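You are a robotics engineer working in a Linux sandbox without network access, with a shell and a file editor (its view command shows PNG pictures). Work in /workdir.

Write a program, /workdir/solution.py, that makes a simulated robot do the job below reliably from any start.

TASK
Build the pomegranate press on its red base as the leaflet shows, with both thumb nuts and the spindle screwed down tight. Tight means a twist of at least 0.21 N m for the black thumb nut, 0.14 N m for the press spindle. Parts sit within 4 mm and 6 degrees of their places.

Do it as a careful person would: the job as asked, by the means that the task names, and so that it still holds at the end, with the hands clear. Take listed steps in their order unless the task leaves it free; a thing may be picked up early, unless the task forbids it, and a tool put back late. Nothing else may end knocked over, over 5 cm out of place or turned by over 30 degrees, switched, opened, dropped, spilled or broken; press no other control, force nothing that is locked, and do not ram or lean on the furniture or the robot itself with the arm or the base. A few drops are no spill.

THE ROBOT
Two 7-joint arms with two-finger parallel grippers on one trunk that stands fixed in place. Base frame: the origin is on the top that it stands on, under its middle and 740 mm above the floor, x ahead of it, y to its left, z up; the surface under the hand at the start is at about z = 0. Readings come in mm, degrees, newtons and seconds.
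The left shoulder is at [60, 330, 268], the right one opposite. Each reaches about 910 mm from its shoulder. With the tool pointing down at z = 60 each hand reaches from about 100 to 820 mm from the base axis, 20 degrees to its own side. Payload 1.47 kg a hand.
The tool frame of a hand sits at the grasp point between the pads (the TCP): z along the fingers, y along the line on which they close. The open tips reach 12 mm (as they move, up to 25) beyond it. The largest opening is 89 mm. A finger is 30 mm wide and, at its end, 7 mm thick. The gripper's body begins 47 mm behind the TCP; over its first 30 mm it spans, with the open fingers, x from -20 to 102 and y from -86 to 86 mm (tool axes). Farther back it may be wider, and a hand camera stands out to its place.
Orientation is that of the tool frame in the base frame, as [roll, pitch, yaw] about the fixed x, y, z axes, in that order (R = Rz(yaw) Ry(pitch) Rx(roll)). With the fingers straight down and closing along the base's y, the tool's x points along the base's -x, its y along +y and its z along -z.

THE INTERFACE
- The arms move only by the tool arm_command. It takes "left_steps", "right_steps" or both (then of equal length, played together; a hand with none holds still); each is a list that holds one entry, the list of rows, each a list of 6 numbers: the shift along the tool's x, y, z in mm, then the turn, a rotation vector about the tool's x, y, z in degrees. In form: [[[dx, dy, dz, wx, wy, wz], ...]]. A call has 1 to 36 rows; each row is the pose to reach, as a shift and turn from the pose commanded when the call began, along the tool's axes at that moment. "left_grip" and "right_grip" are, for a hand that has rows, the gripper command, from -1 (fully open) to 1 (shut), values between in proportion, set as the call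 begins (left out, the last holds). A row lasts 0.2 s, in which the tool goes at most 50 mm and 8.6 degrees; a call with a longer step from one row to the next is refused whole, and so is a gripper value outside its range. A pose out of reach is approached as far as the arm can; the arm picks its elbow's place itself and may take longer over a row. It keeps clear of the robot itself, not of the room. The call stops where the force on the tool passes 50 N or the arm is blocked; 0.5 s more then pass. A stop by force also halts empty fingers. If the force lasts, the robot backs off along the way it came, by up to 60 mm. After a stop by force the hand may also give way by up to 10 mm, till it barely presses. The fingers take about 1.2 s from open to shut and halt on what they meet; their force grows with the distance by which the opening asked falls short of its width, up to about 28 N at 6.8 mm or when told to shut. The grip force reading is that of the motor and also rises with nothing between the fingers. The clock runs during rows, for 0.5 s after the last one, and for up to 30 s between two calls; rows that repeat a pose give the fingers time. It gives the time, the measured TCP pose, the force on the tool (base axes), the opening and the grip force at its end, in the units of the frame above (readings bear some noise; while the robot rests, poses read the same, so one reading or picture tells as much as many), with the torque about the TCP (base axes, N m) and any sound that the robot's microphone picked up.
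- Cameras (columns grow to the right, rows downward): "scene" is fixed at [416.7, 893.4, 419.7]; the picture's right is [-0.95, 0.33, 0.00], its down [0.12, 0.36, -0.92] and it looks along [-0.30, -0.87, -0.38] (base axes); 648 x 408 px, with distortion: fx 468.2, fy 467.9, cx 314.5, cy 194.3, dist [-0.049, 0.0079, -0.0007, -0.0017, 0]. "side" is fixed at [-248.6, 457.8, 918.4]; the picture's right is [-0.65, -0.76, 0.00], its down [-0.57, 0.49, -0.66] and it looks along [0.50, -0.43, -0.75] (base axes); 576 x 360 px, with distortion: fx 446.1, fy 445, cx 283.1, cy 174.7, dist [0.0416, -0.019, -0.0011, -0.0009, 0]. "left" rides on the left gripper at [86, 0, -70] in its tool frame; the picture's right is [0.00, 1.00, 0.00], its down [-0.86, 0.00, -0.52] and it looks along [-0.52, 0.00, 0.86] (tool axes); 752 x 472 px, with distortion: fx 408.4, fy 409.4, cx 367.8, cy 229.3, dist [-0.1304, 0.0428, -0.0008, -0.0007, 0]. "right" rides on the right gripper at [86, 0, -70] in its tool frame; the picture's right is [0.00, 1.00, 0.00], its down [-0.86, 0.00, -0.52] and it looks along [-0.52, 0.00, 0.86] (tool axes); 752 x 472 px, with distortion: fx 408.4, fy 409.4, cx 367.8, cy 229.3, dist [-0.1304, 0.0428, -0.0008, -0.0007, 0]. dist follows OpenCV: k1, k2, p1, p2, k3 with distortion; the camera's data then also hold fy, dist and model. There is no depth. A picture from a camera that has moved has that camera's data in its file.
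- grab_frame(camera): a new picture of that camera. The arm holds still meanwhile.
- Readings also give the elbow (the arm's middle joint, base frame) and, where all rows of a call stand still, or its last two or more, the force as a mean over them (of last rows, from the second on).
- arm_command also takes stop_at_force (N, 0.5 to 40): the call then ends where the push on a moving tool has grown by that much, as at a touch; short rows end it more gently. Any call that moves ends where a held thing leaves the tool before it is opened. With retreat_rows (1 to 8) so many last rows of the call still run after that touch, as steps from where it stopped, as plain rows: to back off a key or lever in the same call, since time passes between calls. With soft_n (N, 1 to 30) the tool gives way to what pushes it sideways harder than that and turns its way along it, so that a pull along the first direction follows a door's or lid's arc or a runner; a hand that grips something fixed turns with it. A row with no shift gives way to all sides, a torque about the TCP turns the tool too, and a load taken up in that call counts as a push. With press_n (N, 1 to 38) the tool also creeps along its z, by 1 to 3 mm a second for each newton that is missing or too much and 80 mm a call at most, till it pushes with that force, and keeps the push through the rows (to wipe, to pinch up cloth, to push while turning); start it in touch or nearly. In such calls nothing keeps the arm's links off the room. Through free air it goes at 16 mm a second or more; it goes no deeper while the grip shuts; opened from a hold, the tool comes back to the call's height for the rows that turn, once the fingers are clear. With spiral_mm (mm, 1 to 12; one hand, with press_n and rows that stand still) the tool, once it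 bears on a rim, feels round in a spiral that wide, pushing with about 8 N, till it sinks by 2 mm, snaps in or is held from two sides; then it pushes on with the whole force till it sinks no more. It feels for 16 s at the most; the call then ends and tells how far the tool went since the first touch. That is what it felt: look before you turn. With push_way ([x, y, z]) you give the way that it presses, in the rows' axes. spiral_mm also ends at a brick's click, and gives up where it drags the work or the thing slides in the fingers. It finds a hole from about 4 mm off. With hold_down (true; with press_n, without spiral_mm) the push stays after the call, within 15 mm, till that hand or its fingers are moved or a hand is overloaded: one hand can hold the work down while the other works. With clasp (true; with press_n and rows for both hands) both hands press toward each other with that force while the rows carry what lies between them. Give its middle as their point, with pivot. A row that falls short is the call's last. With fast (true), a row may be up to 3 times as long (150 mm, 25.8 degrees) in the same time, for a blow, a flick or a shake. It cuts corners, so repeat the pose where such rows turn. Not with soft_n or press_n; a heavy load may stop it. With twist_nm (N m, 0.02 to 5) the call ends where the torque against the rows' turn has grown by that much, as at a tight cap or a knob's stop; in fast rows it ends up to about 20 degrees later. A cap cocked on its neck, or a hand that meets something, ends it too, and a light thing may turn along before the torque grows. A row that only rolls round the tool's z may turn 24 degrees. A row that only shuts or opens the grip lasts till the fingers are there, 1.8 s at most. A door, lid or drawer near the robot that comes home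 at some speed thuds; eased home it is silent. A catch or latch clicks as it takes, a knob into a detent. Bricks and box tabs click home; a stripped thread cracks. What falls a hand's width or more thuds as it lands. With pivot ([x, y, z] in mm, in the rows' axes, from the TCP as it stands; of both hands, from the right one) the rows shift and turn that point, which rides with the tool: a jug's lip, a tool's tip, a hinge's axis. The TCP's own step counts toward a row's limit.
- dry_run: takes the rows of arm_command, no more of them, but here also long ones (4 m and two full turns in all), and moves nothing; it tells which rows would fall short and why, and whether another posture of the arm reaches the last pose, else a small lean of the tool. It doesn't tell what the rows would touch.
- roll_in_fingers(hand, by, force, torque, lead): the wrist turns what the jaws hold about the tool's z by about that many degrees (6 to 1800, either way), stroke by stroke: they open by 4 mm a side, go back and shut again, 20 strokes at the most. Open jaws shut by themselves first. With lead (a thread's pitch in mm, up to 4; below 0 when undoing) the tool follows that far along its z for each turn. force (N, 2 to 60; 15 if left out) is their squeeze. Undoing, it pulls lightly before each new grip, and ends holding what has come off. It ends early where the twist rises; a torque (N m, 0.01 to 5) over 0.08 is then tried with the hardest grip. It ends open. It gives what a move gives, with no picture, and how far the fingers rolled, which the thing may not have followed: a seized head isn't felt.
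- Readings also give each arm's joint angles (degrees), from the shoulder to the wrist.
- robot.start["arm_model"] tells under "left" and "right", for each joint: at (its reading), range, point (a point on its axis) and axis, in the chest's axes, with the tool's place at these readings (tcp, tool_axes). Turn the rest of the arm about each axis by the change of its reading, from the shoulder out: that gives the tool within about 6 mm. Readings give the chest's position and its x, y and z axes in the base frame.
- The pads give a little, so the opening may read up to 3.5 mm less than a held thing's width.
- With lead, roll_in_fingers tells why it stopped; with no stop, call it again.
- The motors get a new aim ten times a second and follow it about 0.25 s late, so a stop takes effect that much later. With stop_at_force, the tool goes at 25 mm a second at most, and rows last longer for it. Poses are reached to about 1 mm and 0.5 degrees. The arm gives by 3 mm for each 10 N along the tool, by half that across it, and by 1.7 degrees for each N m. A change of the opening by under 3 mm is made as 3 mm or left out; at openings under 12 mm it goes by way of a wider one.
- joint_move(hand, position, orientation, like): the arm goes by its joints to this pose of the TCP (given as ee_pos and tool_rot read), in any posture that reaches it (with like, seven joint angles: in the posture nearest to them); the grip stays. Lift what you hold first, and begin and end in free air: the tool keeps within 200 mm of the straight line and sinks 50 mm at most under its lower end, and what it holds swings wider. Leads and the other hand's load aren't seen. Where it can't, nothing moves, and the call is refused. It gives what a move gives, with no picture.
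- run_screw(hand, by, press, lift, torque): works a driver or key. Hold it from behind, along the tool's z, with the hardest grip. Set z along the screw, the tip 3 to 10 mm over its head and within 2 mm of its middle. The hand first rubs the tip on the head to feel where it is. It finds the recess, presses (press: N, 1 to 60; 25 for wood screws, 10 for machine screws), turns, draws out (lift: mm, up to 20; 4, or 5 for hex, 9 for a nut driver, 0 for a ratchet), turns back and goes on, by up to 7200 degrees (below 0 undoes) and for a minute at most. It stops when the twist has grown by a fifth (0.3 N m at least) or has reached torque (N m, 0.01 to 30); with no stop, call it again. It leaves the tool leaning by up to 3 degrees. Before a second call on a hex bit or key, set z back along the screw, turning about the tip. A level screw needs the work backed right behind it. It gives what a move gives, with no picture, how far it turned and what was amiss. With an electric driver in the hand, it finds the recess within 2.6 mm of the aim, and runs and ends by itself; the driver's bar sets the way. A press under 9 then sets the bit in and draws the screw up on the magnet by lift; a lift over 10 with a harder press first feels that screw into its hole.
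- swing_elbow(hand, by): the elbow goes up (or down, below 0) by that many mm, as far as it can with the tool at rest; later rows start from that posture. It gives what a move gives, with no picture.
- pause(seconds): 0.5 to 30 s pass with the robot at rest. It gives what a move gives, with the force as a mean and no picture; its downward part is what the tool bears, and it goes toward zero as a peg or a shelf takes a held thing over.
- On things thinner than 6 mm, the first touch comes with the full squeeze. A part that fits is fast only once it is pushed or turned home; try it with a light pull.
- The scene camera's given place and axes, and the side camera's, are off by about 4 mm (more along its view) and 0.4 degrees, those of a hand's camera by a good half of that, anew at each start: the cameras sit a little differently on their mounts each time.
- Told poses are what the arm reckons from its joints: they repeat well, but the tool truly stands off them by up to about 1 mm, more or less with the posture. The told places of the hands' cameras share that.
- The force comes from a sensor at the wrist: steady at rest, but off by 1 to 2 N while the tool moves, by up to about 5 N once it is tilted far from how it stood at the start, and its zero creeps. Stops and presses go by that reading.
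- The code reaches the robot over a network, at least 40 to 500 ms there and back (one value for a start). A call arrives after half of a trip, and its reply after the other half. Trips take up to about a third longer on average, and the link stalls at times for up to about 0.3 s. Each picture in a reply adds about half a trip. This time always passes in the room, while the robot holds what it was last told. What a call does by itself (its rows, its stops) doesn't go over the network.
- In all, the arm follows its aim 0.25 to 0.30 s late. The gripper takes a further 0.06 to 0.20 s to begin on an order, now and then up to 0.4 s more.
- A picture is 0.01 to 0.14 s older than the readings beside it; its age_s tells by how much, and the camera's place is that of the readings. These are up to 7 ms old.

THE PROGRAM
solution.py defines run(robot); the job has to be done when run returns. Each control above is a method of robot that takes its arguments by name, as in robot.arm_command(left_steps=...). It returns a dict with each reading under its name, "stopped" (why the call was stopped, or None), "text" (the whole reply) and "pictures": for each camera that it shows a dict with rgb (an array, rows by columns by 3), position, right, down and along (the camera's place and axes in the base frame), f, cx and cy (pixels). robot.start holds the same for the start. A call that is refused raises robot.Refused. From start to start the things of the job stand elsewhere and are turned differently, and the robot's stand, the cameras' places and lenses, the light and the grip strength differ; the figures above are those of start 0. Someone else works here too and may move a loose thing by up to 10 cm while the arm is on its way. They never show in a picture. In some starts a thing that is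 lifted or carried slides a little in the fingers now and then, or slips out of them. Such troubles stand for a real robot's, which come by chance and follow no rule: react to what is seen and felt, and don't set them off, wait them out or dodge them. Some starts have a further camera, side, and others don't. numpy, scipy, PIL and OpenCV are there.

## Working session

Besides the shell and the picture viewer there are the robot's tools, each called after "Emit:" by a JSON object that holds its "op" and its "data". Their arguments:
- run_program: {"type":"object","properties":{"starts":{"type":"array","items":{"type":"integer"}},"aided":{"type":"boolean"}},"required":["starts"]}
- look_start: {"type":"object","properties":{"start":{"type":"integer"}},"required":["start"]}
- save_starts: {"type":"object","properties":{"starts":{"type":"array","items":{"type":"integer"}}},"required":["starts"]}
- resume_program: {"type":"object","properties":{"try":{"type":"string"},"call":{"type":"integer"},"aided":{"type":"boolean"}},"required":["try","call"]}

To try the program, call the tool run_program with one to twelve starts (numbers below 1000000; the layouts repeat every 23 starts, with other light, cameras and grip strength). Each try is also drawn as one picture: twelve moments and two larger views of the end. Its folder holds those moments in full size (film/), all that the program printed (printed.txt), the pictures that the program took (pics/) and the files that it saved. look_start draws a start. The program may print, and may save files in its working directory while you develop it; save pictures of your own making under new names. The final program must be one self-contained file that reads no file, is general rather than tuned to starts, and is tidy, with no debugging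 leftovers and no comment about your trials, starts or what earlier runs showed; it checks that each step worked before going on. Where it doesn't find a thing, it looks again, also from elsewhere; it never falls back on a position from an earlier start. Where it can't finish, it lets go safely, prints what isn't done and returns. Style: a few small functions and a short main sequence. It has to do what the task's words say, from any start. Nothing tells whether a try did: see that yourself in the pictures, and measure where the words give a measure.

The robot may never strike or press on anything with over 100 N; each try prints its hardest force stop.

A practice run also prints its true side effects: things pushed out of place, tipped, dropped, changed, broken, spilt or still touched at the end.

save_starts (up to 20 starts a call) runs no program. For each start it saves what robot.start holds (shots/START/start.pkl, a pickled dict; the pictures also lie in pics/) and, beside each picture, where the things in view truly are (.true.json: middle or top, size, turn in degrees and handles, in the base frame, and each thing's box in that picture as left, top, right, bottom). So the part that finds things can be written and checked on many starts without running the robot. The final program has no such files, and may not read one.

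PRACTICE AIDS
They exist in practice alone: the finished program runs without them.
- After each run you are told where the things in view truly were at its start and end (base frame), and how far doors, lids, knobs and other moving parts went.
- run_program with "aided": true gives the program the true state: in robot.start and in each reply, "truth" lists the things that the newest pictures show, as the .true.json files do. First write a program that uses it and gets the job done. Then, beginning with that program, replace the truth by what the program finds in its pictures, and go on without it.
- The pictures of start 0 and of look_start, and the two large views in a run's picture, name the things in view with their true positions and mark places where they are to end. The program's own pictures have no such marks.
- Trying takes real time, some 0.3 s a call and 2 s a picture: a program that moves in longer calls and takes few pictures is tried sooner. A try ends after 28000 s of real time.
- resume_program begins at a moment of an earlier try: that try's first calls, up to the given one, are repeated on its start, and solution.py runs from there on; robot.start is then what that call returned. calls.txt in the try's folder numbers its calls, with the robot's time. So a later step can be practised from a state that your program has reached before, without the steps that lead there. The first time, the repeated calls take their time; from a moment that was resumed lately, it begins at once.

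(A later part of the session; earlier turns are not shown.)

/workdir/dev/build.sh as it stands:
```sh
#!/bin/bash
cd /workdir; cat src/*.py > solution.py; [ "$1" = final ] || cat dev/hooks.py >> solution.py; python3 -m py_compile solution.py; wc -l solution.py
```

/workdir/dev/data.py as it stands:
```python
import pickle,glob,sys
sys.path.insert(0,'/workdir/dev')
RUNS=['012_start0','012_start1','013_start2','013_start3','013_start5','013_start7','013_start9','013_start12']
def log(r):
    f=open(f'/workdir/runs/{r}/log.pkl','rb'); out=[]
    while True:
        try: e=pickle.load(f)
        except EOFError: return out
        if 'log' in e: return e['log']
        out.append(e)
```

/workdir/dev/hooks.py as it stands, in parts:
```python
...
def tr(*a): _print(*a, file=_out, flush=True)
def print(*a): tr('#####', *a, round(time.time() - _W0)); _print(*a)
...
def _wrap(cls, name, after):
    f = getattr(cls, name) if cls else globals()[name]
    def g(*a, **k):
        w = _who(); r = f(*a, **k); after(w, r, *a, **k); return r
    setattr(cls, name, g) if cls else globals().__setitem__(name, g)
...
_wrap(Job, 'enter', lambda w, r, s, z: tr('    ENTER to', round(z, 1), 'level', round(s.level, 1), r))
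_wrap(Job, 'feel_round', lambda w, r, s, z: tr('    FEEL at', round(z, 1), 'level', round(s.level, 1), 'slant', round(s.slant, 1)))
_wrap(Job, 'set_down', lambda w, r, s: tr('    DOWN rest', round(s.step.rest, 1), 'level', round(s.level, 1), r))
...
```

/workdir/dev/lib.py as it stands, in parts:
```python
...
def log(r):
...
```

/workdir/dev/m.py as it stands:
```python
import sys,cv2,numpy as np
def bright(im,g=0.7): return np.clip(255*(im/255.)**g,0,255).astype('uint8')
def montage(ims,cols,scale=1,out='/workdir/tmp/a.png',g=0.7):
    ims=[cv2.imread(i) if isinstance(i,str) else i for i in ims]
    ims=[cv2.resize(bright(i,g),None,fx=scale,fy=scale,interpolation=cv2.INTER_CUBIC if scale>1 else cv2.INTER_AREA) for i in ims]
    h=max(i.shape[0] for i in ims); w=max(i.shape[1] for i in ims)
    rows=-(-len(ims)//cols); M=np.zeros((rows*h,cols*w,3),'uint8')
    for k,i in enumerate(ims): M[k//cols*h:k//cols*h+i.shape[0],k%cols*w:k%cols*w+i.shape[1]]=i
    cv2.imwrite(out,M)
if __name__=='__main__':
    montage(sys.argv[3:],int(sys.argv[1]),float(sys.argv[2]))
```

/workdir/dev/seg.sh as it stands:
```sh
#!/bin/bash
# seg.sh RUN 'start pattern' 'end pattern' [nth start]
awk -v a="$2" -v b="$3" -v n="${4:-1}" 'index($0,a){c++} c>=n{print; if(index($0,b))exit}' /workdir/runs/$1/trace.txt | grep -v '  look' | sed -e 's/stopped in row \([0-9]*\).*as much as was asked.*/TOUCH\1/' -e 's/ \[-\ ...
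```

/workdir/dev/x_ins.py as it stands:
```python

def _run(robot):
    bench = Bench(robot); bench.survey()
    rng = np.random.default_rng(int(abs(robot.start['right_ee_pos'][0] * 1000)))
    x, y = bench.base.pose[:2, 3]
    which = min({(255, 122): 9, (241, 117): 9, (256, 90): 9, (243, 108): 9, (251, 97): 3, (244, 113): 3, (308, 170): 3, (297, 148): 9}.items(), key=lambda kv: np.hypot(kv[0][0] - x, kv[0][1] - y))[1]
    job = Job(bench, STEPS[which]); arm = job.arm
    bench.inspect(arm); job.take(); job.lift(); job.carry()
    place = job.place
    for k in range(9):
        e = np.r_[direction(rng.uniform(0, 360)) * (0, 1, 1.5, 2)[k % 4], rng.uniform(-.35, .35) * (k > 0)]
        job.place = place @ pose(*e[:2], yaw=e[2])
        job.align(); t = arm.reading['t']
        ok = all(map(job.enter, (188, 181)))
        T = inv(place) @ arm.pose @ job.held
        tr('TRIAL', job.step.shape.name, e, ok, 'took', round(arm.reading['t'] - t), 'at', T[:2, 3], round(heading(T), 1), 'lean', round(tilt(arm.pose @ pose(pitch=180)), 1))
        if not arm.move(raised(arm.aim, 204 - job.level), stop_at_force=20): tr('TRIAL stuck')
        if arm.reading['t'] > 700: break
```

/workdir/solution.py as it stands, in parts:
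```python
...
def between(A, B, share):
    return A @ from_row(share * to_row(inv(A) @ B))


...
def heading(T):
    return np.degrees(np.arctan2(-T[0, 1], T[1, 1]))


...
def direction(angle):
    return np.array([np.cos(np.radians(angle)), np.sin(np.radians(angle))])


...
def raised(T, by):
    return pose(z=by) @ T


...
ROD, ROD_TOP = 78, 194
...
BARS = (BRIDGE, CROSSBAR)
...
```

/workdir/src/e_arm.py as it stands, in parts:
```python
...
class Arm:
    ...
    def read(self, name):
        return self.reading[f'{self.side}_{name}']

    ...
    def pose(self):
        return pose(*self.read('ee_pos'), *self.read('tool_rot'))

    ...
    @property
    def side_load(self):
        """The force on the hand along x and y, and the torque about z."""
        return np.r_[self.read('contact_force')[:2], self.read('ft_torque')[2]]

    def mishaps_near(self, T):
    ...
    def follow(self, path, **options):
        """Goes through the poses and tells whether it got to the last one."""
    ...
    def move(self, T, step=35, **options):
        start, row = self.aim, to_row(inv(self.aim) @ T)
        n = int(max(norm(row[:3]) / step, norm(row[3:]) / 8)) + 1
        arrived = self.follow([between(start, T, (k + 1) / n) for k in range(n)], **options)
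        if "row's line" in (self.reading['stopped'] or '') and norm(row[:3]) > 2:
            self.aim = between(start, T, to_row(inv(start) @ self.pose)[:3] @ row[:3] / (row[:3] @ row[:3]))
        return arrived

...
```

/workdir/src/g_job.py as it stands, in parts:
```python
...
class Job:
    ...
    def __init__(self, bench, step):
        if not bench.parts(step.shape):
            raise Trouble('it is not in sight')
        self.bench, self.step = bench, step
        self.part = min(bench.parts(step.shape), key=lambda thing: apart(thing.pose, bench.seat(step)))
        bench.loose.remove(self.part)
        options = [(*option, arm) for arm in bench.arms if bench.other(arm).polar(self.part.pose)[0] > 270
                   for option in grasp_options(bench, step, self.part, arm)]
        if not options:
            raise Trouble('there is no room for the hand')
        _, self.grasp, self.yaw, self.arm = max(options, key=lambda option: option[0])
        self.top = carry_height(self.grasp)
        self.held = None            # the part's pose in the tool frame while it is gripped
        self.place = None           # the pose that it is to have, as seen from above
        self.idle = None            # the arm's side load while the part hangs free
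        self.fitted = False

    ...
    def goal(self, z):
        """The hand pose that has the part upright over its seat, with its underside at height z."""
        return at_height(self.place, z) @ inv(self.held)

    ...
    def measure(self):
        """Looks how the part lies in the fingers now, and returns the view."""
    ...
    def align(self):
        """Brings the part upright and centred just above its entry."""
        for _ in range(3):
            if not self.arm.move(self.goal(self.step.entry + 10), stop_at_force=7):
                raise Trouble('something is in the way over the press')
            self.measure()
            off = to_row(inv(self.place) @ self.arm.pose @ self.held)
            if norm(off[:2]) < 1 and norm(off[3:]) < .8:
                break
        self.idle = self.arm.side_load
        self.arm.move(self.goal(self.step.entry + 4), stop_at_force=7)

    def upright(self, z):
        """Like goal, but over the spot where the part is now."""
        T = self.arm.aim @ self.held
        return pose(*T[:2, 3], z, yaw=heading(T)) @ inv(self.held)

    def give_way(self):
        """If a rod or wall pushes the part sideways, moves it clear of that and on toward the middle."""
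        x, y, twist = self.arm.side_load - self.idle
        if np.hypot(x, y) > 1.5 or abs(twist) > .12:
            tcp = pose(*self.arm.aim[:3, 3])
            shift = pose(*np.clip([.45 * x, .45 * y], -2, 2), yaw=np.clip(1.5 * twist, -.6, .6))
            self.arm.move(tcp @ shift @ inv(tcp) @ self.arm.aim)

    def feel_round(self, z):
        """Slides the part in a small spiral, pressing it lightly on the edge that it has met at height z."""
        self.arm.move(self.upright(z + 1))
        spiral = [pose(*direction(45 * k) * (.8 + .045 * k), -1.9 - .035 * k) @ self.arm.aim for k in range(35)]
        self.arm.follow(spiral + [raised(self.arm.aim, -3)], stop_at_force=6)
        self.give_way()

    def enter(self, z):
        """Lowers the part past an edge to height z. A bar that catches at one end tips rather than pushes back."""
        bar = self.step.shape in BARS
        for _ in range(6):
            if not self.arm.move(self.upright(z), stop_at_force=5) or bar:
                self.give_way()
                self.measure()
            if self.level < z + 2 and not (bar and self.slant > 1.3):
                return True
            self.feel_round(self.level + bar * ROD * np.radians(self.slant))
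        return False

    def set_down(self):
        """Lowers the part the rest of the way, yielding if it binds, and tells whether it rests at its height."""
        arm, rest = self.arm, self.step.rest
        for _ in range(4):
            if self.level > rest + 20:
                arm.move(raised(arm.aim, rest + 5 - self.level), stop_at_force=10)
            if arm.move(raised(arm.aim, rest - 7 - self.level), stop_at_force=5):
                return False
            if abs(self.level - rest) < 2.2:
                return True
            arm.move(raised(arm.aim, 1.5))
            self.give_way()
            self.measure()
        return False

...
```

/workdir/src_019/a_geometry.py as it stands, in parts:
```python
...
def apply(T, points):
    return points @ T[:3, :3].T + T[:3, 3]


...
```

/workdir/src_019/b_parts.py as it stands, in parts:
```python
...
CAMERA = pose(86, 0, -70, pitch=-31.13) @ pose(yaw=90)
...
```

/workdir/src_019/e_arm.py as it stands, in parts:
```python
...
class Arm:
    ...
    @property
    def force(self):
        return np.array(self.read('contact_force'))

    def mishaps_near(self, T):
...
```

```bash
cd /workdir; for r in runs/021_*; do echo $r; awk '/FEEL/{f++} /TRIAL/{print "f="f+0, $0; f=0}' $r/trace.txt | cut -c1-130; done; W=170 dev/seg.sh 021_start7 'lift' 'Traceback' | tail -22
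```

```text
runs/021_start1
f=1 TRIAL crossbar [ 0.  0. -0.] True took 16 at [-0.5  0.9] 0.4 lean 6.4
f=1 TRIAL crossbar [-1.   0.3 -0.2] True took 18 at [0.5 0.2] -0.1 lean 2.8
f=2 TRIAL crossbar [ 0.1 -1.5  0.3] True took 21 at [ 0. -0.] 0.0 lean 2.3
f=6 TRIAL crossbar [-0.9 -1.8  0.1] False took 45 at [ 1.  -0.3] 0.1 lean 2.5
f=0 TRIAL crossbar [-0.   0.   0.3] True took 5 at [0.2 0.2] 0.3 lean 2.5
f=0 TRIAL crossbar [0.9 0.5 0.3] True took 5 at [0.5 0.8] 0.3 lean 2.5
f=3 TRIAL crossbar [-0.7  1.3 -0.2] True took 28 at [-0.6  0.9] 0.0 lean 4.4
f=2 TRIAL crossbar [-0.4 -1.9 -0. ] True took 24 at [-0.7 -0.2] 0.1 lean 4.0
f=1 TRIAL crossbar [-0.   0.   0.1] True took 18 at [0.2 0.3] 0.0 lean 3.7
runs/021_start16
f=6 TRIAL funnel bridge [-0.  0.  0.] False took 79 at [ 0.9 -4.4] -3.9 lean 6.7
f=0 TRIAL funnel bridge [0.6 0.8 0. ] True took 8 at [0.6 1.1] -0.2 lean 12.3
f=0 TRIAL funnel bridge [ 1.4  0.4 -0.2] True took 9 at [-0.1  0.7] -0.3 lean 12.4
runs/021_start19
f=1 TRIAL crossbar [-0.  0. -0.] True took 16 at [0.8 0.2] 0.1 lean 9.0
f=2 TRIAL crossbar [-0.6  0.8  0.1] True took 25 at [1. 0.] -0.0 lean 9.0
f=0 TRIAL crossbar [ 0.6  1.4 -0.1] True took 5 at [0.8 1.3] -0.0 lean 9.0
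f=5 TRIAL crossbar [ 0.2 -2.   0.2] True took 42 at [1.6 0.8] 0.0 lean 9.1
f=1 TRIAL crossbar [-0.   0.  -0.1] True took 15 at [ 0.4 -0. ] -0.0 lean 8.8
f=2 TRIAL crossbar [-0.9  0.4  0.2] True took 26 at [ 1.6 -0.2] -0.0 lean 11.4
f=4 TRIAL crossbar [ 0.2 -1.5  0.3] True took 38 at [1.4 0.8] 0.0 lean 11.3
f=3 TRIAL crossbar [ 1.8 -0.9  0.1] True took 33 at [1.5 0.5] 0.1 lean 16.3
f=1 TRIAL crossbar [-0.   0.   0.3] True took 17 at [0. 1.] 0.0 lean 15.9
runs/021_start21
f=1 TRIAL crossbar [-0. -0.  0.] True took 16 at [-0.   1.3] -0.0 lean 6.3
f=2 TRIAL crossbar [-1.  -0.2  0. ] True took 25 at [-0.2  0.5] -0.0 lean 6.4
f=6 TRIAL crossbar [1.3 0.7 0.2] True took 65 at [0.3 1.8] 0.0 lean 3.8
f=2 TRIAL crossbar [2.  0.  0.2] True took 26 at [0.2 1.4] -0.0 lean 2.6
f=1 TRIAL crossbar [ 0. -0. -0.] True took 14 at [-0.4  1.1] 0.5 lean 3.0
f=6 TRIAL crossbar [ 1.  -0.2  0.3] False took 53 at [5.  0.5] 0.1 lean 4.5
f=1 TRIAL crossbar [ 1.1 -1.1 -0. ] True took 14 at [-0.3  1.3] 0.2 lean 4.5
f=0 TRIAL crossbar [-1.6  1.2 -0.3] True took 5 at [-0.9  1. ] -0.3 lean 4.5
f=3 TRIAL crossbar [-0.   0.   0.1] True took 27 at [0.1 0.5] 0.0 lean 4.7
runs/021_start3
f=6 TRIAL funnel bridge [0. 0. 0.] False took 72 at [ 0.3 -0.7] -0.9 lean 13.4
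f=1 TRIAL funnel bridge [-0.2 -1.   0.1] True took 18 at [ 0.5 -0.4] -0.2 lean 22.1
f=6 TRIAL funnel bridge [-0.7 -1.3 -0.3] False took 64 at [-6.8 -0.4] -2.0 lean 30.2
f=1 TRIAL funnel bridge [1.8 0.9 0.1] True took 16 at [-0.4  0.9] 0.1 lean 29.8
f=3 TRIAL funnel bridge [-0.  -0.   0.3] True took 36 at [0.1 0.2] -0.6 lean 26.3
f=2 TRIAL funnel bridge [ 0.9  0.4 -0. ] True took 26 at [0.2 0.6] -0.2 lean 25.2
f=6 TRIAL funnel bridge [-0.2 -1.5 -0. ] True took 51 at [ 0.4 -0.8] 0.0 lean 24.3
f=1 TRIAL funnel bridge [-1.8  0.9 -0. ] True took 16 at [-0.7  0.6] 0.1 lean 24.6
f=0 TRIAL funnel bridge [ 0.  -0.   0.2] True took 6 at [0.1 0.3] 0.0 lean 24.2
runs/021_start5
f=2 TRIAL funnel bridge [-0. -0.  0.] True took 31 at [1.5 0.4] 0.1 lean 9.6
f=6 TRIAL funnel bridge [ 0.8 -0.6  0.2] False took 81 at [ 1.4 -1.7] 2.4 lean 27.5
f=2 TRIAL funnel bridge [-0.  -1.5  0.1] True took 31 at [1.5 0.3] 0.2 lean 29.5
f=6 TRIAL funnel bridge [1.5 1.4 0.3] False took 87 at [0.5 3.1] 2.4 lean 8.7
f=0 TRIAL funnel bridge [ 0.  -0.   0.1] True took 7 at [0.6 0.4] 0.1 lean 8.1
f=6 TRIAL funnel bridge [ 0.8 -0.7  0.3] False took 72 at [ 0.7 -2. ] 2.5 lean 22.6
f=1 TRIAL funnel bridge [ 0.2  1.5 -0. ] True took 23 at [1.1 0.1] 0.0 lean 23.5
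f=2 TRIAL funnel bridge [0.2 2.  0. ] True took 26 at [ 1.  -0.3] 0.1 lean 24.5
f=2 TRIAL funnel bridge [0.  0.  0.3] True took 32 at [2.1 1.2] 0.2 lean 24.9
runs/021_start7
runs/021_start9
f=2 TRIAL crossbar [ 0. -0.  0.] True took 26 at [0.8 1. ] 0.1 lean 11.4
f=0 TRIAL crossbar [0.3 0.9 0.3] True took 5 at [0.8 1. ] 0.1 lean 11.3
f=2 TRIAL crossbar [-0.7 -1.3  0.1] True took 22 at [0.8 0.7] 0.2 lean 11.1
f=1 TRIAL crossbar [ 0.6 -1.9 -0.1] True took 16 at [-0.1  0.9] 0.2 lean 10.6
f=2 TRIAL crossbar [-0.   0.   0.2] True took 20 at [0.9 0.1] 0.2 lean 10.6
f=1 TRIAL crossbar [0.8 0.6 0.3] True took 13 at [1.1 1.3] 0.4 lean 10.7
f=1 TRIAL crossbar [1.4 0.5 0.3] True took 18 at [0.5 0.9] 0.5 lean 12.4
f=2 TRIAL crossbar [-1.9  0.5 -0.2] True took 23 at [0.4 1.7] 0.2 lean 12.5
f=0 TRIAL crossbar [-0.  -0.   0.1] True took 5 at [-0.3  0.2] 0.2 lean 12.5
 lift t=97.1 l [216.6 282.9 69.8] 148.4 w 28.1 F [1.5, 1.9, -3.5] M [0.0, -0.2, -0.2] 
 lift t=98.7 l [266.4 283.3 100.4] 148.7 w 28.1 F [-0.4, 0.2, -1.9] M [-0.03, -0.07, 0.0] 
 lift t=100.3 l [266. 282.6 254.4] 148.7 w 28.1 F [0.0, 0.2, -1.9] M [-0.06, -0.04, 0.02] 
 fit measure crossbar q=0.16 [263.9 284. 233. ] yaw -30.9 tilt 1.8 true-> [-2.7 1.9 3. ] tilt 22 yaw -31.0
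 swing t=106.2 l [257.3 94.7 254.8] -101.0 w 28.1 F [0.2, 0.0, -1.7] M [0.01, 0.05, -0.01] 
 swing t=107.1 l [257. 94.6 254.5] -101.0 w 28.1 F [-0.2, 0.3, -2.0] M [-0.02, -0.03, 0.02] 
 fit measure crossbar q=0.17 [256.9 90.7 231.9] yaw 79.0 tilt 1.1 true-> [-0.9 -1.6 4.1] tilt 22 yaw 79.0
 align t=111.3 l [257.4 95.4 226.5] -100.5 w 28.1 F [-0.4, 0.5, -0.3] M [-0.14, 0.0, 0.0] 
 fit measure crossbar q=0.80 [256.5 91.5 205.6] yaw 79.6 tilt 8.0 true-> [0.6 1.5 0.4] tilt 8 yaw 80.0
 align t=115.0 l [257.4 96.8 223.8] -101.1 w 0.0 F [0.0, 0.2, 0.0] M [-0.02, -0.01, 0.01] stopped in row 2 (left hand): the held thing left the tool; the commanded pose i
Traceback (most recent call last):
```

```bash
cd /workdir; W=165 dev/seg.sh 021_start16 'fit carry' 'TRIAL' | sed 's/ w [0-9.]*//; s/funnel bridge //'; echo; W=165 dev/seg.sh 021_start3 'fit carry' 'TRIAL' | sed 's/ w [0-9.]*//; s/funnel bridge //'; grep '== ' runs/021_start{3,5,16}/trace.txt
```

```text
 fit carry base q=0.81 [251.6 97.8 -0. ] yaw -83.8 tilt 0.0 true-> [-0.6 -0.8 1.5] tilt 0 yaw -84.0
 align t=132.4 l [252.2 97.3 219.7] 131.0 F [0.3, -0.4, -1.0] M [0.06, 0.05, -0.01] 
 fit measure q=0.81 [251.6 97.9 204. ] yaw 96.3 tilt 0.2 true-> [ 0.4 -0.9 -0. ] tilt 0 yaw -84.0
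 align t=137.2 l [252.2 97.3 213.3] 131.0 F [0.4, -0.3, -1.3] M [0.04, 0.05, -0.01] 
 enter t=138.8 l [252.2 96.9 207.4] 131.1 F [-0.8, 0.0, -1.5] M [-0.03, 0.07, 0.09] TOUCH1
 fit measure q=0.78 [251.8 97.2 192.8] yaw 96.2 tilt 3.3 true-> [ 0.4 -0.5 0.2] tilt 3 yaw -84.0
 feel_round t=143.8 l [253.4 96.3 213.1] 131.0 F [0.3, -0.2, -1.3] M [0.02, 0.04, 0.0] 
 feel_round t=152.0 l [252.6 96.5 210. ] 130.9 F [0.3, -0.1, -1.1] M [0.01, 0.03, 0.0] 
 FEEL at 197.3 level 195.0 slant 0.1
 enter t=153.5 l [252.6 96.4 208. ] 130.9 F [0.1, 0.0, -1.4] M [0.0, 0.05, -0.02] TOUCH1
 fit measure q=0.80 [251.6 97.6 193. ] yaw 95.9 tilt 0.9 true-> [ 0.3 -0.5 -0. ] tilt 1 yaw -84.0
 feel_round t=158.8 l [252.1 96.5 209.7] 130.8 F [0.0, 0.0, -1.6] M [0.0, 0.0, 0.0] 
 feel_round t=163.5 l [252.6 97. 207.6] 130.9 F [-0.9, -0.7, -1.2] M [0.04, 0.0, -0.06] TOUCH19
 FEEL at 194.2 level 192.5 slant 0.8
 enter t=165.0 l [253.1 97.6 204.6] 130.7 F [-0.2, -0.7, 0.0] M [0.06, 0.06, -0.1] TOUCH1
 fit measure q=0.84 [252.2 98.8 189.6] yaw 95.2 tilt 3.2 true-> [ 0.7 -0.6 0.4] tilt 3 yaw -85.0
 feel_round t=170.3 l [252.5 98.3 210.1] 130.9 F [0.0, -1.8, -1.5] M [0.07, -0.03, 0.0] 
 feel_round t=175.4 l [253.9 98.2 208. ] 130.7 F [1.6, -4.6, -2.0] M [0.03, 0.0, 0.09] TOUCH20
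 give_way t=176.5 l [253.8 98.2 207.6] 131.0 F [-1.1, -0.6, -0.6] M [-0.03, 0.0, -0.09] 
 FEEL at 194.0 level 192.5 slant 0.4
 enter t=177.7 l [253.6 97.9 202.6] 131.0 F [-0.2, -1.1, 0.2] M [0.06, 0.05, -0.03] 
 fit measure q=0.84 [253. 98.6 187.5] yaw 94.5 tilt 4.9 true-> [ 0.7 -0.3 0.6] tilt 5 yaw -86.0
 feel_round t=182.8 l [253.3 99.3 209.9] 131.0 F [0.6, -1.1, -0.7] M [-0.03, 0.07, 0.0] 
 feel_round t=189.3 l [254.4 99. 208.1] 131.1 F [1.1, -3.9, -1.6] M [-0.04, 0.04, 0.03] TOUCH28
 give_way t=190.5 l [254.4 99.1 207.7] 131.1 F [1.0, -3.1, -0.7] M [-0.07, 0.03, 0.02] 
 FEEL at 194.2 level 192.5 slant 0.3
 enter t=192.0 l [254.5 99.4 204.3] 131.1 F [0.3, -0.2, 0.5] M [0.03, 0.04, -0.01] TOUCH1
 fit measure q=0.83 [253.7 98.9 189.4] yaw 93.2 tilt 3.3 true-> [ 0.1 -0.6 0.6] tilt 4 yaw -87.0
 feel_round t=197.4 l [253.8 99.6 209.5] 131.3 F [2.0, -5.5, -2.1] M [0.04, 0.01, 0.11] 
 feel_round t=200.8 l [254. 100.1 208.3] 131.5 F [2.5, -5.3, -2.0] M [0.02, -0.03, 0.16] TOUCH12
 give_way t=202.0 l [254.2 99.9 207.4] 131.4 F [1.1, -0.7, -1.2] M [-0.02, -0.01, 0.07] 
 FEEL at 193.9 level 192.2 slant 0.2
 enter t=203.4 l [254.4 100. 204.4] 131.4 F [0.5, -0.1, 0.6] M [-0.04, 0.03, 0.04] TOUCH1
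 fit measure q=0.82 [255.2 98.8 189.1] yaw 91.6 tilt 3.7 true-> [ 0.6 -0.6 -0.1] tilt 4 yaw -88.0
 feel_round t=208.4 l [253.8 100.5 210.8] 131.4 F [0.4, -0.1, -0.6] M [0.02, 0.07, -0.01] 
 feel_round t=215.0 l [254.6 100.9 208.1] 131.8 F [2.8, -1.9, -1.3] M [0.04, 0.0, 0.2] TOUCH29
 give_way t=216.2 l [254.4 101.1 207.6] 132.0 F [3.0, -1.5, -0.9] M [0.02, -0.04, 0.24] 
 FEEL at 194.1 level 192.5 slant 0.1
 ENTER to 188 level 192.5 False
TRIAL [-0. 0. 0.] False took 79 at [ 0.9 -4.4] -3.9 lean 6.7

 fit carry base q=0.85 [307.8 170.9 -0. ] yaw -100.9 tilt 0.0 true-> [ 0.2 -0.9 1.5] tilt 0 yaw -101.0
 align t=113.2 l [309.1 170. 219.9] 114.5 F [-0.4, 0.1, -1.5] M [-0.01, -0.03, -0.01] 
 fit measure q=0.77 [308.4 171.6 204.6] yaw 79.3 tilt 0.2 true-> [ 0.6 -0.6 0.4] tilt 0 yaw -100.0
 align t=117.3 l [308.8 169.8 212.8] 114.0 F [0.0, 0.4, -1.2] M [-0.06, 0.02, 0.0] 
 enter t=118.3 l [308.7 170. 202.8] 114.2 F [-1.3, 0.2, -0.6] M [0.08, -0.03, 0.07] 
 fit measure q=0.81 [308. 171.3 188.3] yaw 78.8 tilt 3.6 true-> [ 0.9 -1. 0.7] tilt 4 yaw -101.0
 feel_round t=121.9 l [308.2 170.2 208.8] 114.1 F [-0.6, 0.2, -1.7] M [-0.01, -0.04, 0.02] 
 feel_round t=129.7 l [308.8 170.6 206.3] 114.2 F [0.5, -0.2, -1.4] M [0.01, 0.08, 0.01] 
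 FEEL at 193.2 level 191.0 slant 0.2
 enter t=130.6 l [308.4 170.2 203.4] 114.3 F [-0.9, 0.3, -0.6] M [0.06, -0.01, 0.06] 
 fit measure q=0.80 [307.9 170.9 187.9] yaw 78.5 tilt 3.9 true-> [-0. -0.6 1.1] tilt 4 yaw -101.0
 feel_round t=134.2 l [308.3 170.9 209.4] 114.3 F [-0.3, 0.2, -1.4] M [-0.02, -0.02, 0.0] 
 feel_round t=142.0 l [308. 171.6 206.3] 114.3 F [-0.5, -0.1, -1.3] M [0.03, -0.08, 0.01] 
 FEEL at 193.2 level 191.0 slant 0.0
 enter t=142.8 l [308.1 171.8 204.1] 114.5 F [-1.7, 0.3, 1.5] M [0.06, -0.02, 0.1] 
 fit measure q=0.78 [307.7 171.8 188.7] yaw 78.2 tilt 3.3 true-> [ 0.2 -0.5 0.3] tilt 3 yaw -102.0
 feel_round t=147.1 l [307.6 172.2 209.2] 114.0 F [-0.6, 0.1, -1.1] M [0.01, -0.08, 0.0] 
 feel_round t=153.6 l [307.6 172.6 206.3] 114.9 F [2.5, -0.1, -1.1] M [0.01, -0.12, 0.26] TOUCH30
 give_way t=154.5 l [307.7 171.8 205.8] 114.5 F [1.4, -0.1, -1.8] M [0.03, -0.04, 0.15] 
 FEEL at 193.2 level 190.5 slant 0.2
 enter t=155.3 l [307.8 172.3 203.4] 114.9 F [0.7, -0.6, -0.8] M [0.02, 0.01, 0.19] 
 give_way t=156.1 l [307.3 171.7 202.9] 114.9 F [-1.1, 0.9, -0.8] M [-0.01, 0.0, 0.13] 
 fit measure q=0.80 [307.4 171. 187.7] yaw 78.4 tilt 2.5 true-> [ 0.6 -0.8 0.3] tilt 3 yaw -101.0
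 feel_round t=159.7 l [307.7 172. 207.8] 114.9 F [-0.4, 0.3, -1.2] M [-0.02, -0.04, 0.02] 
 feel_round t=165.9 l [308.2 173. 204.6] 114.9 F [-1.6, -2.9, -0.7] M [-0.05, -0.04, -0.01] TOUCH28
 give_way t=166.7 l [308.3 173. 204.6] 114.8 F [-1.4, -3.0, -0.6] M [-0.04, -0.04, 0.0] 
 FEEL at 191.0 level 189.3 slant 0.1
 enter t=167.6 l [308.2 173. 204.5] 114.9 F [-1.1, -2.7, 1.1] M [-0.03, -0.01, 0.01] 
 give_way t=168.4 l [307.9 172.8 204.1] 115.1 F [1.6, 0.1, 0.8] M [-0.01, -0.07, 0.11] 
 fit measure q=0.80 [307.6 170.8 188.5] yaw 78.2 tilt 3.3 true-> [ 0.3 -0.5 0.5] tilt 3 yaw -102.0
 feel_round t=172.2 l [306.6 172.1 209. ] 115.0 F [0.5, 0.1, -1.0] M [-0.08, 0.0, 0.05] 
 feel_round t=180.0 l [307.7 173.2 206.3] 115.2 F [1.7, 0.4, -0.8] M [-0.02, -0.06, 0.17] 
 give_way t=180.8 l [307.8 173.1 206. ] 115.1 F [1.0, 0.0, -0.7] M [-0.02, -0.05, 0.13] 
 FEEL at 193.0 level 190.8 slant 0.2
 enter t=181.7 l [308. 173.1 204. ] 115.1 F [-0.1, 0.4, 2.7] M [0.03, -0.03, 0.09] 
 fit measure q=0.83 [308.4 171.5 188.7] yaw 77.8 tilt 3.4 true-> [ 0.5 -0.3 1.3] tilt 3 yaw -102.0
 feel_round t=185.6 l [308. 173.1 207.2] 115.5 F [2.3, -2.9, -2.7] M [0.0, -0.13, 0.29] 
 feel_round t=188.8 l [307.9 173.4 206.3] 115.5 F [2.4, -2.8, -1.6] M [-0.03, -0.06, 0.24] TOUCH13
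 give_way t=189.7 l [308. 173.5 205.8] 115.5 F [0.3, 0.1, -1.1] M [0.0, 0.0, 0.03] 
 FEEL at 193.3 level 190.7 slant 0.2
 ENTER to 188 level 190.7 False
TRIAL [0. 0. 0.] False took 72 at [ 0.3 -0.7] -0.9 lean 13.4
runs/021_start3/trace.txt:==  funnel bridge left grasp yaw 35 lean 6 goal yaw 180
runs/021_start5/trace.txt:==  funnel bridge left grasp yaw 25 lean 12 goal yaw 180
runs/021_start16/trace.txt:==  funnel bridge left grasp yaw 35 lean 6 goal yaw 180
```

```bash
cd /workdir; cat > dev/t_ends.py <<'E'
from lib import *
np.set_printoptions(precision=1)
r=sys.argv[1]; L=log(r); base=None; n=0
for i,e in enumerate(L):
    for name,T,g,q in e['fits']:
        if name=='base': base=T
        if name in('funnel bridge','crossbar') and T[2,3]>150 and T[2,3]<215:
            D=inv(base)@T; E=apply(D,np.array([[-78,0,0],[78,0,0]])); cam=apply(inv(base),pose(*e['pos'],*e['rpy'])@CAMERA[:,3])[:3] if 0 else (inv(base)@pose(*e['pos'],*e['rpy'])@CAMERA)[:3,3]
            E=E[np.argsort(E[:,0])]; E[:,0]-=(-78,78)
            print(i,'q%.2f'%q,'ends',E[0],E[1],'roll %.1f'%np.degrees(D[2,1]),'cam x %.0f'%cam[0]); n+=1
    if n>int(sys.argv[2]): break
E
python3 dev/t_ends.py 021_start3 26; python3 dev/t_ends.py 021_start5 26
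```

```text
13 q0.77 ends [ -0.8   0.3 204.9] [ -0.8   0.6 204.3] roll -0.0 cam x 77
14 q0.81 ends [ -0.3   0.7 192.7] [ -0.6  -0.5 184. ] roll 1.6 cam x 77
15 q0.80 ends [  0.2   1.2 192.5] [ -0.1  -1.  183.3] roll 1.9 cam x 73
16 q0.78 ends [ -0.7   1.1 192.6] [ -0.9  -1.6 184.9] roll 1.7 cam x 67
17 q0.80 ends [  0.    0.6 190.5] [ -0.1  -1.5 184.8] roll 1.3 cam x 63
18 q0.80 ends [  0.3   1.1 192.2] [  0.1  -1.5 184.8] roll 1.8 cam x 60
19 q0.83 ends [ -0.6   2.4 192.7] [ -0.8  -1.5 184.7] roll 1.6 cam x 55
20 q0.87 ends [  1.2   3.2 217.1] [ -1.1  -1.5 190.9] roll 6.4 cam x 51
21 q0.88 ends [ -0.3   0.1 204.3] [ -0.3  -0.9 204.3] roll 0.3 cam x 31
22 q0.87 ends [ -0.7   1.2 203.9] [ -0.7   0.2 204. ] roll 0.3 cam x 31
23 q0.86 ends [ -0.3   0.2 188.1] [ -0.3   0.5 187.8] roll -0.3 cam x 31
24 q0.88 ends [ -0.1   0.3 178.2] [ -0.2   0.8 184.4] roll -1.2 cam x 31
25 q0.86 ends [ -0.5   0.6 180.5] [ -0.5   0.1 181.4] roll -0.1 cam x 35
26 q0.86 ends [  0.3   0.8 204. ] [  0.3   0.8 204.3] roll 0.5 cam x 36
27 q0.87 ends [  0.4   2.7 193. ] [  0.1  -0.9 183.9] roll 2.0 cam x 37
28 q0.87 ends [  1.5   5.3 193.3] [  1.2  -0.3 185.9] roll 1.3 cam x 32
29 q0.88 ends [  2.    5.1 192.9] [  1.9   0.3 192.1] roll 0.2 cam x 26
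30 q0.89 ends [  3.6   4.7 193. ] [  3.5  -0.2 192.9] roll 0.1 cam x 27
31 q0.89 ends [  4.4   6.3 193.1] [  4.4   1.4 192.4] roll 0.4 cam x 28
32 q0.88 ends [  5.4   3.8 193.2] [  5.3  -1.5 192.3] roll -0.3 cam x 29
33 q0.88 ends [ -0.2  -0.4 202.3] [ -0.2  -0.2 202.9] roll 0.1 cam x 21
34 q0.89 ends [ -1.5  -0.3 202.5] [ -1.5  -0.1 203.6] roll 0.0 cam x 20
35 q0.89 ends [ -1.4  -0.8 193.2] [ -1.4  -0.7 192.3] roll 0.3 cam x 21
36 q0.88 ends [  0.4  -1.1 188.2] [  0.4  -1.  189.4] roll -0.5 cam x 22
37 q0.89 ends [  0.4  -1.1 181. ] [  0.4  -0.7 181.4] roll -0.0 cam x 23
38 q0.87 ends [ -0.6  -0.1 203.4] [ -0.6   0.3 205. ] roll -0.3 cam x 22
39 q0.84 ends [ -0.1  -1.  186.2] [ -0.2   0.5 190.2] roll -0.9 cam x 24
13 q0.78 ends [ -0.4   0.1 204.1] [ -0.4  -0.3 204. ] roll -0.3 cam x 91
14 q0.80 ends [ -0.5   0.2 191.7] [ -0.5  -0.1 192.2] roll 0.1 cam x 91
15 q0.79 ends [ -0.8  -1.7 188.5] [ -0.8  -1.3 188.6] roll -0.2 cam x 91
16 q0.77 ends [ -0.9  -1.8 184.6] [ -1.1  -1.  178.5] roll 1.5 cam x 91
17 q0.74 ends [ -1.5  -0.5 180.4] [ -1.5  -0.2 181.1] roll 0.3 cam x 87
18 q0.81 ends [ -0.    0.7 203.9] [ -0.    2.3 204. ] roll -0.2 cam x 89
19 q0.76 ends [ -0.8   0.8 204.3] [ -0.8   1.  204.9] roll 0.2 cam x 88
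20 q0.78 ends [ -0.8   0.5 189.8] [ -0.9   1.1 194.7] roll -1.1 cam x 88
21 q0.78 ends [ -0.3   0.  192.2] [ -0.4   2.2 193. ] roll 0.1 cam x 90
22 q0.76 ends [ -1.2  -0.1 183.2] [ -1.5   0.7 192.5] roll -1.8 cam x 90
23 q0.76 ends [ -1.1  -0.9 183.2] [ -1.4   1.8 193.2] roll -1.6 cam x 93
24 q0.73 ends [ -0.8   0.4 184.9] [ -1.1   4.2 193.3] roll -1.5 cam x 97
25 q0.63 ends [ -1.2  -1.2 182.3] [ -1.8   5.4 193.7] roll -2.4 cam x 98
26 q0.72 ends [ -0.3   0.3 201.7] [ -0.3   1.7 205. ] roll -0.7 cam x 104
27 q0.71 ends [  0.4   1.8 203.9] [  0.4   1.4 203.3] roll -0.0 cam x 106
28 q0.73 ends [ -0.4   1.4 192.9] [ -0.4   1.4 193.5] roll -0.0 cam x 105
29 q0.72 ends [ -0.2   0.8 192.4] [ -0.2   1.  193.1] roll 0.1 cam x 105
30 q0.71 ends [ -1.5   0.  186.7] [ -1.5   0.5 189.6] roll -0.6 cam x 104
31 q0.69 ends [ -1.5  -0.5 181.1] [ -1.5  -0.1 181.7] roll -0.3 cam x 104
32 q0.73 ends [ -1.3  -0.8 203.5] [ -1.3  -0.2 204.1] roll -0.3 cam x 104
33 q0.76 ends [ -1.6  -1.9 192.1] [ -1.8  -0.7 184.4] roll 1.3 cam x 104
34 q0.81 ends [ -1.   -1.9 192.1] [ -1.2  -0.5 184.4] roll 1.4 cam x 103
35 q0.75 ends [ -2.4  -3.1 193.1] [ -2.7  -0.2 183. ] roll 2.2 cam x 100
36 q0.76 ends [ -2.4  -4.3 193. ] [ -2.7   0.1 183.2] roll 2.0 cam x 97
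37 q0.79 ends [ -2.   -6.3 193.2] [ -2.5  -0.3 182.7] roll 2.0 cam x 95
38 q0.80 ends [ -1.4  -7.1 194.2] [ -1.8   0.9 188. ] roll 0.9 cam x 91
39 q0.75 ends [ -1.5   0.1 204.4] [ -1.5   4.4 204. ] roll -0.5 cam x 89
```

```bash
cd /workdir; cat runs/020_start9/printed.txt | head -20 | cut -c1-700; grep -h "stopped in" runs/021_*/trace.txt | sed 's/.*stopped in row [0-9]*//' | sed 's/[0-9.]\+/N/g' | sort | uniq -c; grep -rh "row's line" runs/0*/printed.txt | head -3 | cut -c1-600
```

```text
ue: [-0.02, 0.02, 0.01]
left_grip_width: 28.1
left_grasp_force: 27.4
left_joint angles: [35.5, -29.4, 17.7, 144.8, 0.9, 73.1, -38.3]
left_elbow: [-30.8, 375.1, 547.8]
right_ee_pos: [399.9, -518.9, 329.8]
right_tool_rot: [-179.9, 0.0, -119.8]
right_contact_force: [-0.2, -0.1, 0.0]
right_mean force: [-0.29, -0.2, 0.17]
right_ft_torque: [0.03, -0.02, 0.0]
right_grip_width: 88.9
right_grasp_force: 0.0
right_joint angles: [-28.6, -17.6, -0.4, 118.2, -0.2, 79.3, 90.9]
right_elbow: [26.1, -312.1, 563.1]
chest position: [0.2, -0.0, 268.0]
chest axes: [[1.0, 0.0, 0.0], [0.0, 1.0, 0.0], [0.0, 0.0, 1.0]]
     98  (left hand): the force on the tool changed by as much as was asked; the commanded pose now lies on the row's line, as far along as t
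    116  (left hand): the force on the tool changed by as much as was asked; the commanded pose now lies on the row's line, as far along as th
      1  (left hand): the held thing left the tool; the commanded pose is now the measured one
      1  (left hand): the held thing left the tool; the commanded pose is now the measured one heard: thud
  move t=28.7 r [242.3  93.2  65.7] -179.0 w 55.2 F [1.4, -0.4, 0.2] M [0.01, 0.23, -0.01] [56, 24, 0, 114, 27, 63, 38] ["stopped in row 1 (right hand): the force on the tool changed by as much as was asked; the commanded pose now lies on the row's line, as far along as the tool got"]
  move t=29.9 r [242.4  93.2  65.7] -179.0 w 55.2 F [1.4, -0.4, 0.6] M [0.0, 0.2, -0.01] [56, 24, 0, 114, 27, 63, 38] ["stopped in row 1 (right hand): the force on the tool changed by as much as was asked; the commanded pose now lies on the row's line, as far along as the tool got"]
  move t=59.9 r [240.7 164.2 260.2] 131.0 w 20.4 F [1.4, -0.1, 1.6] M [-0.1, 0.03, 0.07] [52, 2, 5, 117, 44, 58, 83] ["stopped in row 1 (right hand): the force on the tool changed by as much as was asked; the commanded pose now lies on the row's line, as far along as the tool got"]
```

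```bash
cd /workdir; W=165 dev/seg.sh 021_start1 'TRIAL' 'False took' 3| sed 's/ w [0-9.]*//; s/crossbar //' | tail -38; python3 dev/t_ends.py 021_start21 44 | tail -16
```

```text
TRIAL [ 0.1 -1.5 0.3] True took 21 at [ 0. -0.] 0.0 lean 2.3
 _run t=187.5 l [254.6 123. 226.7] 89.6 F [0.1, 0.2, -2.1] M [-0.04, 0.01, 0.0] 
 align t=188.3 l [257.6 121.7 226.7] 89.5 F [-0.2, 0.0, -2.3] M [0.0, -0.04, -0.01] 
 fit measure q=0.88 [257.4 122.3 203.8] yaw 89.6 tilt 0.4 true-> [ 0.6 -0.2 0.2] tilt 0 yaw -90.0
 align t=191.3 l [257.1 121.9 220.2] 89.6 F [0.1, -0.1, -2.4] M [0.02, 0.02, 0.01] 
 enter t=192.6 l [258.1 121. 216.7] 89.6 F [0.4, 0.2, -1.0] M [-0.11, 0.02, 0.02] TOUCH1
 fit measure q=0.90 [258.1 121.5 194. ] yaw 89.6 tilt 0.3 true-> [-0. -0.5 -0. ] tilt 0 yaw -90.0
 feel_round t=195.6 l [257.7 121.9 218.5] 89.6 F [0.1, 0.2, -2.3] M [-0.03, 0.01, -0.01] 
 feel_round t=198.3 l [257.7 120.8 216.7] 89.5 F [-0.4, -0.2, -0.6] M [-0.12, -0.01, -0.03] TOUCH10
 FEEL at 194.4 level 194.0 slant 0.4
 enter t=199.3 l [258.3 121.6 216.7] 89.6 F [0.1, 0.0, -2.1] M [0.0, 0.01, 0.0] TOUCH1
 fit measure q=0.90 [258.4 121.6 194.4] yaw 89.6 tilt 0.1 true-> [ 0.6 -0.6 0.6] tilt 0 yaw -90.0
 feel_round t=202.4 l [258.2 121.6 217.3] 89.6 F [0.0, 0.1, -2.1] M [-0.01, 0.01, -0.01] 
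 feel_round t=206.8 l [259.7 121.1 216.6] 89.6 F [0.7, -0.5, 0.1] M [0.16, 0.02, -0.05] TOUCH19
 FEEL at 194.5 level 193.9 slant 0.1
 enter t=207.8 l [260.3 121.9 216.7] 89.6 F [0.0, 0.1, -1.9] M [-0.01, 0.01, -0.01] TOUCH1
 fit measure q=0.91 [260.5 122.1 194.4] yaw 89.6 tilt 0.1 true-> [ 0.5 -0.1 0.6] tilt 0 yaw -90.0
 feel_round t=210.8 l [260.3 121.8 217.5] 89.6 F [0.2, -0.1, -2.0] M [0.01, 0.03, -0.01] 
 feel_round t=215.6 l [260.4 123.9 216.5] 89.6 F [-0.2, 0.6, 0.6] M [0.03, 0.04, 0.03] TOUCH21
 FEEL at 194.5 level 193.8 slant 0.1
 enter t=216.6 l [260.4 124.1 216.5] 89.6 F [0.1, 0.1, -1.8] M [-0.02, 0.02, -0.01] TOUCH1
 fit measure q=0.89 [259.8 125.1 193.9] yaw 89.6 tilt 0.1 true-> [ 0.2 -0.1 0.1] tilt 0 yaw -90.0
 feel_round t=219.6 l [259.4 125. 217.9] 89.6 F [0.2, -0.1, -2.0] M [0.02, 0.03, -0.02] 
 feel_round t=223.2 l [258.2 124.3 216.7] 89.6 F [-0.3, -0.2, 1.4] M [0.23, 0.03, 0.02] TOUCH15
 FEEL at 194.1 level 194.0 slant 0.4
 enter t=224.1 l [258.3 124.3 216.8] 89.6 F [0.0, 0.1, -1.8] M [-0.02, 0.01, -0.02] TOUCH1
 fit measure q=0.90 [257.8 124.1 193.8] yaw 89.6 tilt 0.3 true-> [ 0.2 -0.1 0.2] tilt 0 yaw -90.0
 feel_round t=227.1 l [257.8 123.7 218. ] 89.6 F [0.0, 0.0, -2.1] M [0.01, 0.02, -0.01] 
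 feel_round t=229.1 l [257.4 124. 216.6] 89.6 F [0.0, -0.1, 0.1] M [0.14, 0.02, 0.0] TOUCH7
 FEEL at 194.2 level 193.7 slant 0.2
 enter t=230.1 l [257.6 123.3 216.7] 89.6 F [0.0, -0.1, -2.2] M [0.01, 0.0, -0.01] TOUCH1
 fit measure q=0.83 [257.5 123.9 194.3] yaw 89.6 tilt 0.3 true-> [ 0.4 -0.9 0.7] tilt 0 yaw -90.0
 feel_round t=233.2 l [257.5 123.5 218.3] 89.6 F [0.0, 0.0, -2.1] M [0.01, 0.0, -0.02] 
 feel_round t=235.7 l [256.6 122.7 216.6] 89.6 F [-4.5, 0.3, 0.6] M [0.06, 0.1, -0.01] TOUCH10
 give_way t=236.6 l [255.5 123.3 215.7] 89.6 F [0.1, 0.1, -2.1] M [-0.02, 0.02, 0.01] 
 FEEL at 194.6 level 193.0 slant 0.2
 ENTER to 188 level 193.0 False
TRIAL [-0.9 -1.8 0.1] False took 45 at [ 1. -0.3] 0.1 lean 2.5
42 q0.90 ends [  0.4  -1.8 181.3] [  0.4  -0.4 180.6] roll -0.4 cam x -91
43 q0.86 ends [ -2.1   0.3 205.3] [ -2.1   1.5 204.2] roll -0.4 cam x -93
44 q0.91 ends [ -1.5  -0.7 203.8] [ -1.5   0.6 204.2] roll 0.1 cam x -93
45 q0.89 ends [ -0.9   0.5 193.8] [ -0.9   0.5 193.4] roll 0.1 cam x -92
46 q0.89 ends [ -1.6   1.1 193.8] [ -1.6   1.4 193.3] roll 0.1 cam x -93
47 q0.92 ends [ -3.8   1.2 194. ] [ -3.8   1.5 194.2] roll -0.0 cam x -96
48 q0.88 ends [ -4.7   3.4 195.3] [ -4.8   3.4 193. ] roll -0.2 cam x -96
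49 q0.92 ends [ -4.    3.2 194.6] [ -4.    3.5 194.2] roll -0.2 cam x -97
50 q0.92 ends [ -5.    0.2 194. ] [ -5.    0.5 194.1] roll 0.3 cam x -98
51 q0.89 ends [ -0.1   0.4 204.2] [ -0.1   0.5 201.1] roll -0.1 cam x -93
52 q0.89 ends [ -0.4   1.1 202.1] [ -0.5   1.5 203.9] roll -0.4 cam x -95
53 q0.91 ends [ -0.2   0.5 193.7] [ -0.2   1.1 193.8] roll -0.1 cam x -94
54 q0.89 ends [  0.3  -1.4 187.7] [  0.3  -0.9 187.7] roll -0.0 cam x -93
55 q0.91 ends [  0.3  -1.5 180.8] [  0.3  -1.  180.7] roll -0.0 cam x -93
56 q0.91 ends [  2.2  -0.5 203.6] [  2.2  -1.4 203.7] roll -0.0 cam x -91
57 q0.87 ends [  1.5  -0.4 187.9] [  1.5  -1.2 187.9] roll -0.0 cam x -92
```

```bash
cd /workdir; python3 - <<'E'
p='src/g_job.py'; s=open(p).read()
a=s.index('    def upright(self, z):'); b=s.index('    def set_down(')
s=s[:a]+'''    def upright(self, z):
        """Like goal, but over the spot where the part is now."""
        return pose(*(self.arm.aim @ self.held - self.place)[:2, 3]) @ self.goal(z)

    def give_way(self):
        """Tells whether a rod or wall pushes the part sideways, and if so moves it off that and toward the middle."""
        push = (self.arm.force - self.idle)[:2]
        if norm(push) > 1.5:
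            self.arm.move(pose(*(.45 * push).clip(-2, 2)) @ self.arm.aim)
        return norm(push) > 1.5

    def feel_round(self):
        """Slides the part in a small spiral, pressing it lightly on the edge that it has met."""
        self.arm.move(self.upright(self.level + 1))
        middle = raised(self.arm.aim, -1.7)
        self.arm.follow([pose(*direction(45 * k) * (.8 + .045 * k), -.025 * k) @ middle for k in range(36)],
                        stop_at_force=7)
        if not self.give_way():
            self.arm.move(middle)
            self.give_way()

    def swing_in(self, z, side):
        """Levels a bar that is on one rod only at height z, swinging its high end across the other rod meanwhile."""
        T = self.arm.aim @ self.held
        end = pose(x=-ROD * np.sign(T[2, 0]))
        pivot = (T @ end)[:3, 3]
        tipped = pose(*pivot, yaw=heading(self.place)) @ pose(*-pivot, yaw=0) @ T
        tipped = pose(*pivot, yaw=heading(self.place) - heading(T)) @ pose(*-pivot) @ T @ end
        level = pose(*pivot[:2], z, yaw=heading(self.place))
        path = [between(tipped, level, share) @ pose(yaw=side * (1.6 * share - .8)) for share in np.linspace(0, 1, 12)]
        self.arm.follow([P @ inv(self.held @ end) for P in path[:1] + path], stop_at_force=5)
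        self.arm.move(level @ inv(self.held @ end), stop_at_force=5)
        self.give_way()

    def enter(self, z):
        """Lowers the part past an edge to height z. A bar that catches at one end tips rather than pushes back."""
        bar = self.step.shape in BARS
        for attempt in range(7):
            if not self.arm.move(self.upright(z), stop_at_force=5) or bar:
                self.give_way()
                self.measure()
            if bar and self.slant > 1.3:
                self.swing_in(z, (-1) ** attempt)
            elif self.level > z + 2:
                self.feel_round()
            else:
                return True
        return False

'''+s[b:]
s=s.replace("        tipped = pose(*pivot, yaw=heading(self.place)) @ pose(*-pivot, yaw=0) @ T\n","")
s=s.replace("self.idle = self.arm.side_load","self.idle = self.arm.force").replace("# the arm's side load while the part hangs free","# the force reading while the part hangs free")
open(p,'w').write(s)
p='src/e_arm.py'; s=open(p).read()
s=s.replace('''    def side_load(self):
        """The force on the hand along x and y, and the torque about z."""
        return np.r_[self.read('contact_force')[:2], self.read('ft_torque')[2]]
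''','''    def force(self):
        return np.array(self.read('contact_force'))
''')
open(p,'w').write(s)
p='dev/hooks.py'; s=open(p).read()
s=s.replace("_wrap(Job, 'feel_round', lambda w, r, s, z: tr('    FEEL at', round(z, 1), 'level', round(s.level, 1), 'slant', round(s.slant, 1)))","_wrap(Job, 'feel_round', lambda w, r, s: tr('    FEEL level', round(s.level, 1), 'slant', round(s.slant, 1)))\n_wrap(Job, 'swing_in', lambda w, r, s, *a: tr('    SWING level', round(s.level, 1), 'slant', round(s.slant, 1)))")
open(p,'w').write(s)
p='dev/x_ins.py'; s=open(p).read()
s=s.replace("{(255, 122): 9, (241, 117): 9, (256, 90): 9, (243, 108): 9, (251, 97): 3, (244, 113): 3, (308, 170): 3, (297, 148): 9}","{(255, 122): 9, (241, 117): 3, (241, 138): 9, (241, 108): 3, (251, 97): 3, (244, 113): 3, (308, 170): 3, (297, 148): 2}")
s=s.replace("(0, 1, 1.5, 2)[k % 4], rng.uniform(-.35, .35)","(0, .8, 1.2, 1.8)[k % 4], rng.uniform(-.2, .2)")
open(p,'w').write(s)
E
cat src/*.py dev/hooks.py dev/x_ins.py > solution.py; python3 -m py_compile solution.py; grep -h -m1 "fit check_press base\|fit find base" runs/019_start{12,14,2}/trace.txt
```

```text
(no output)
```

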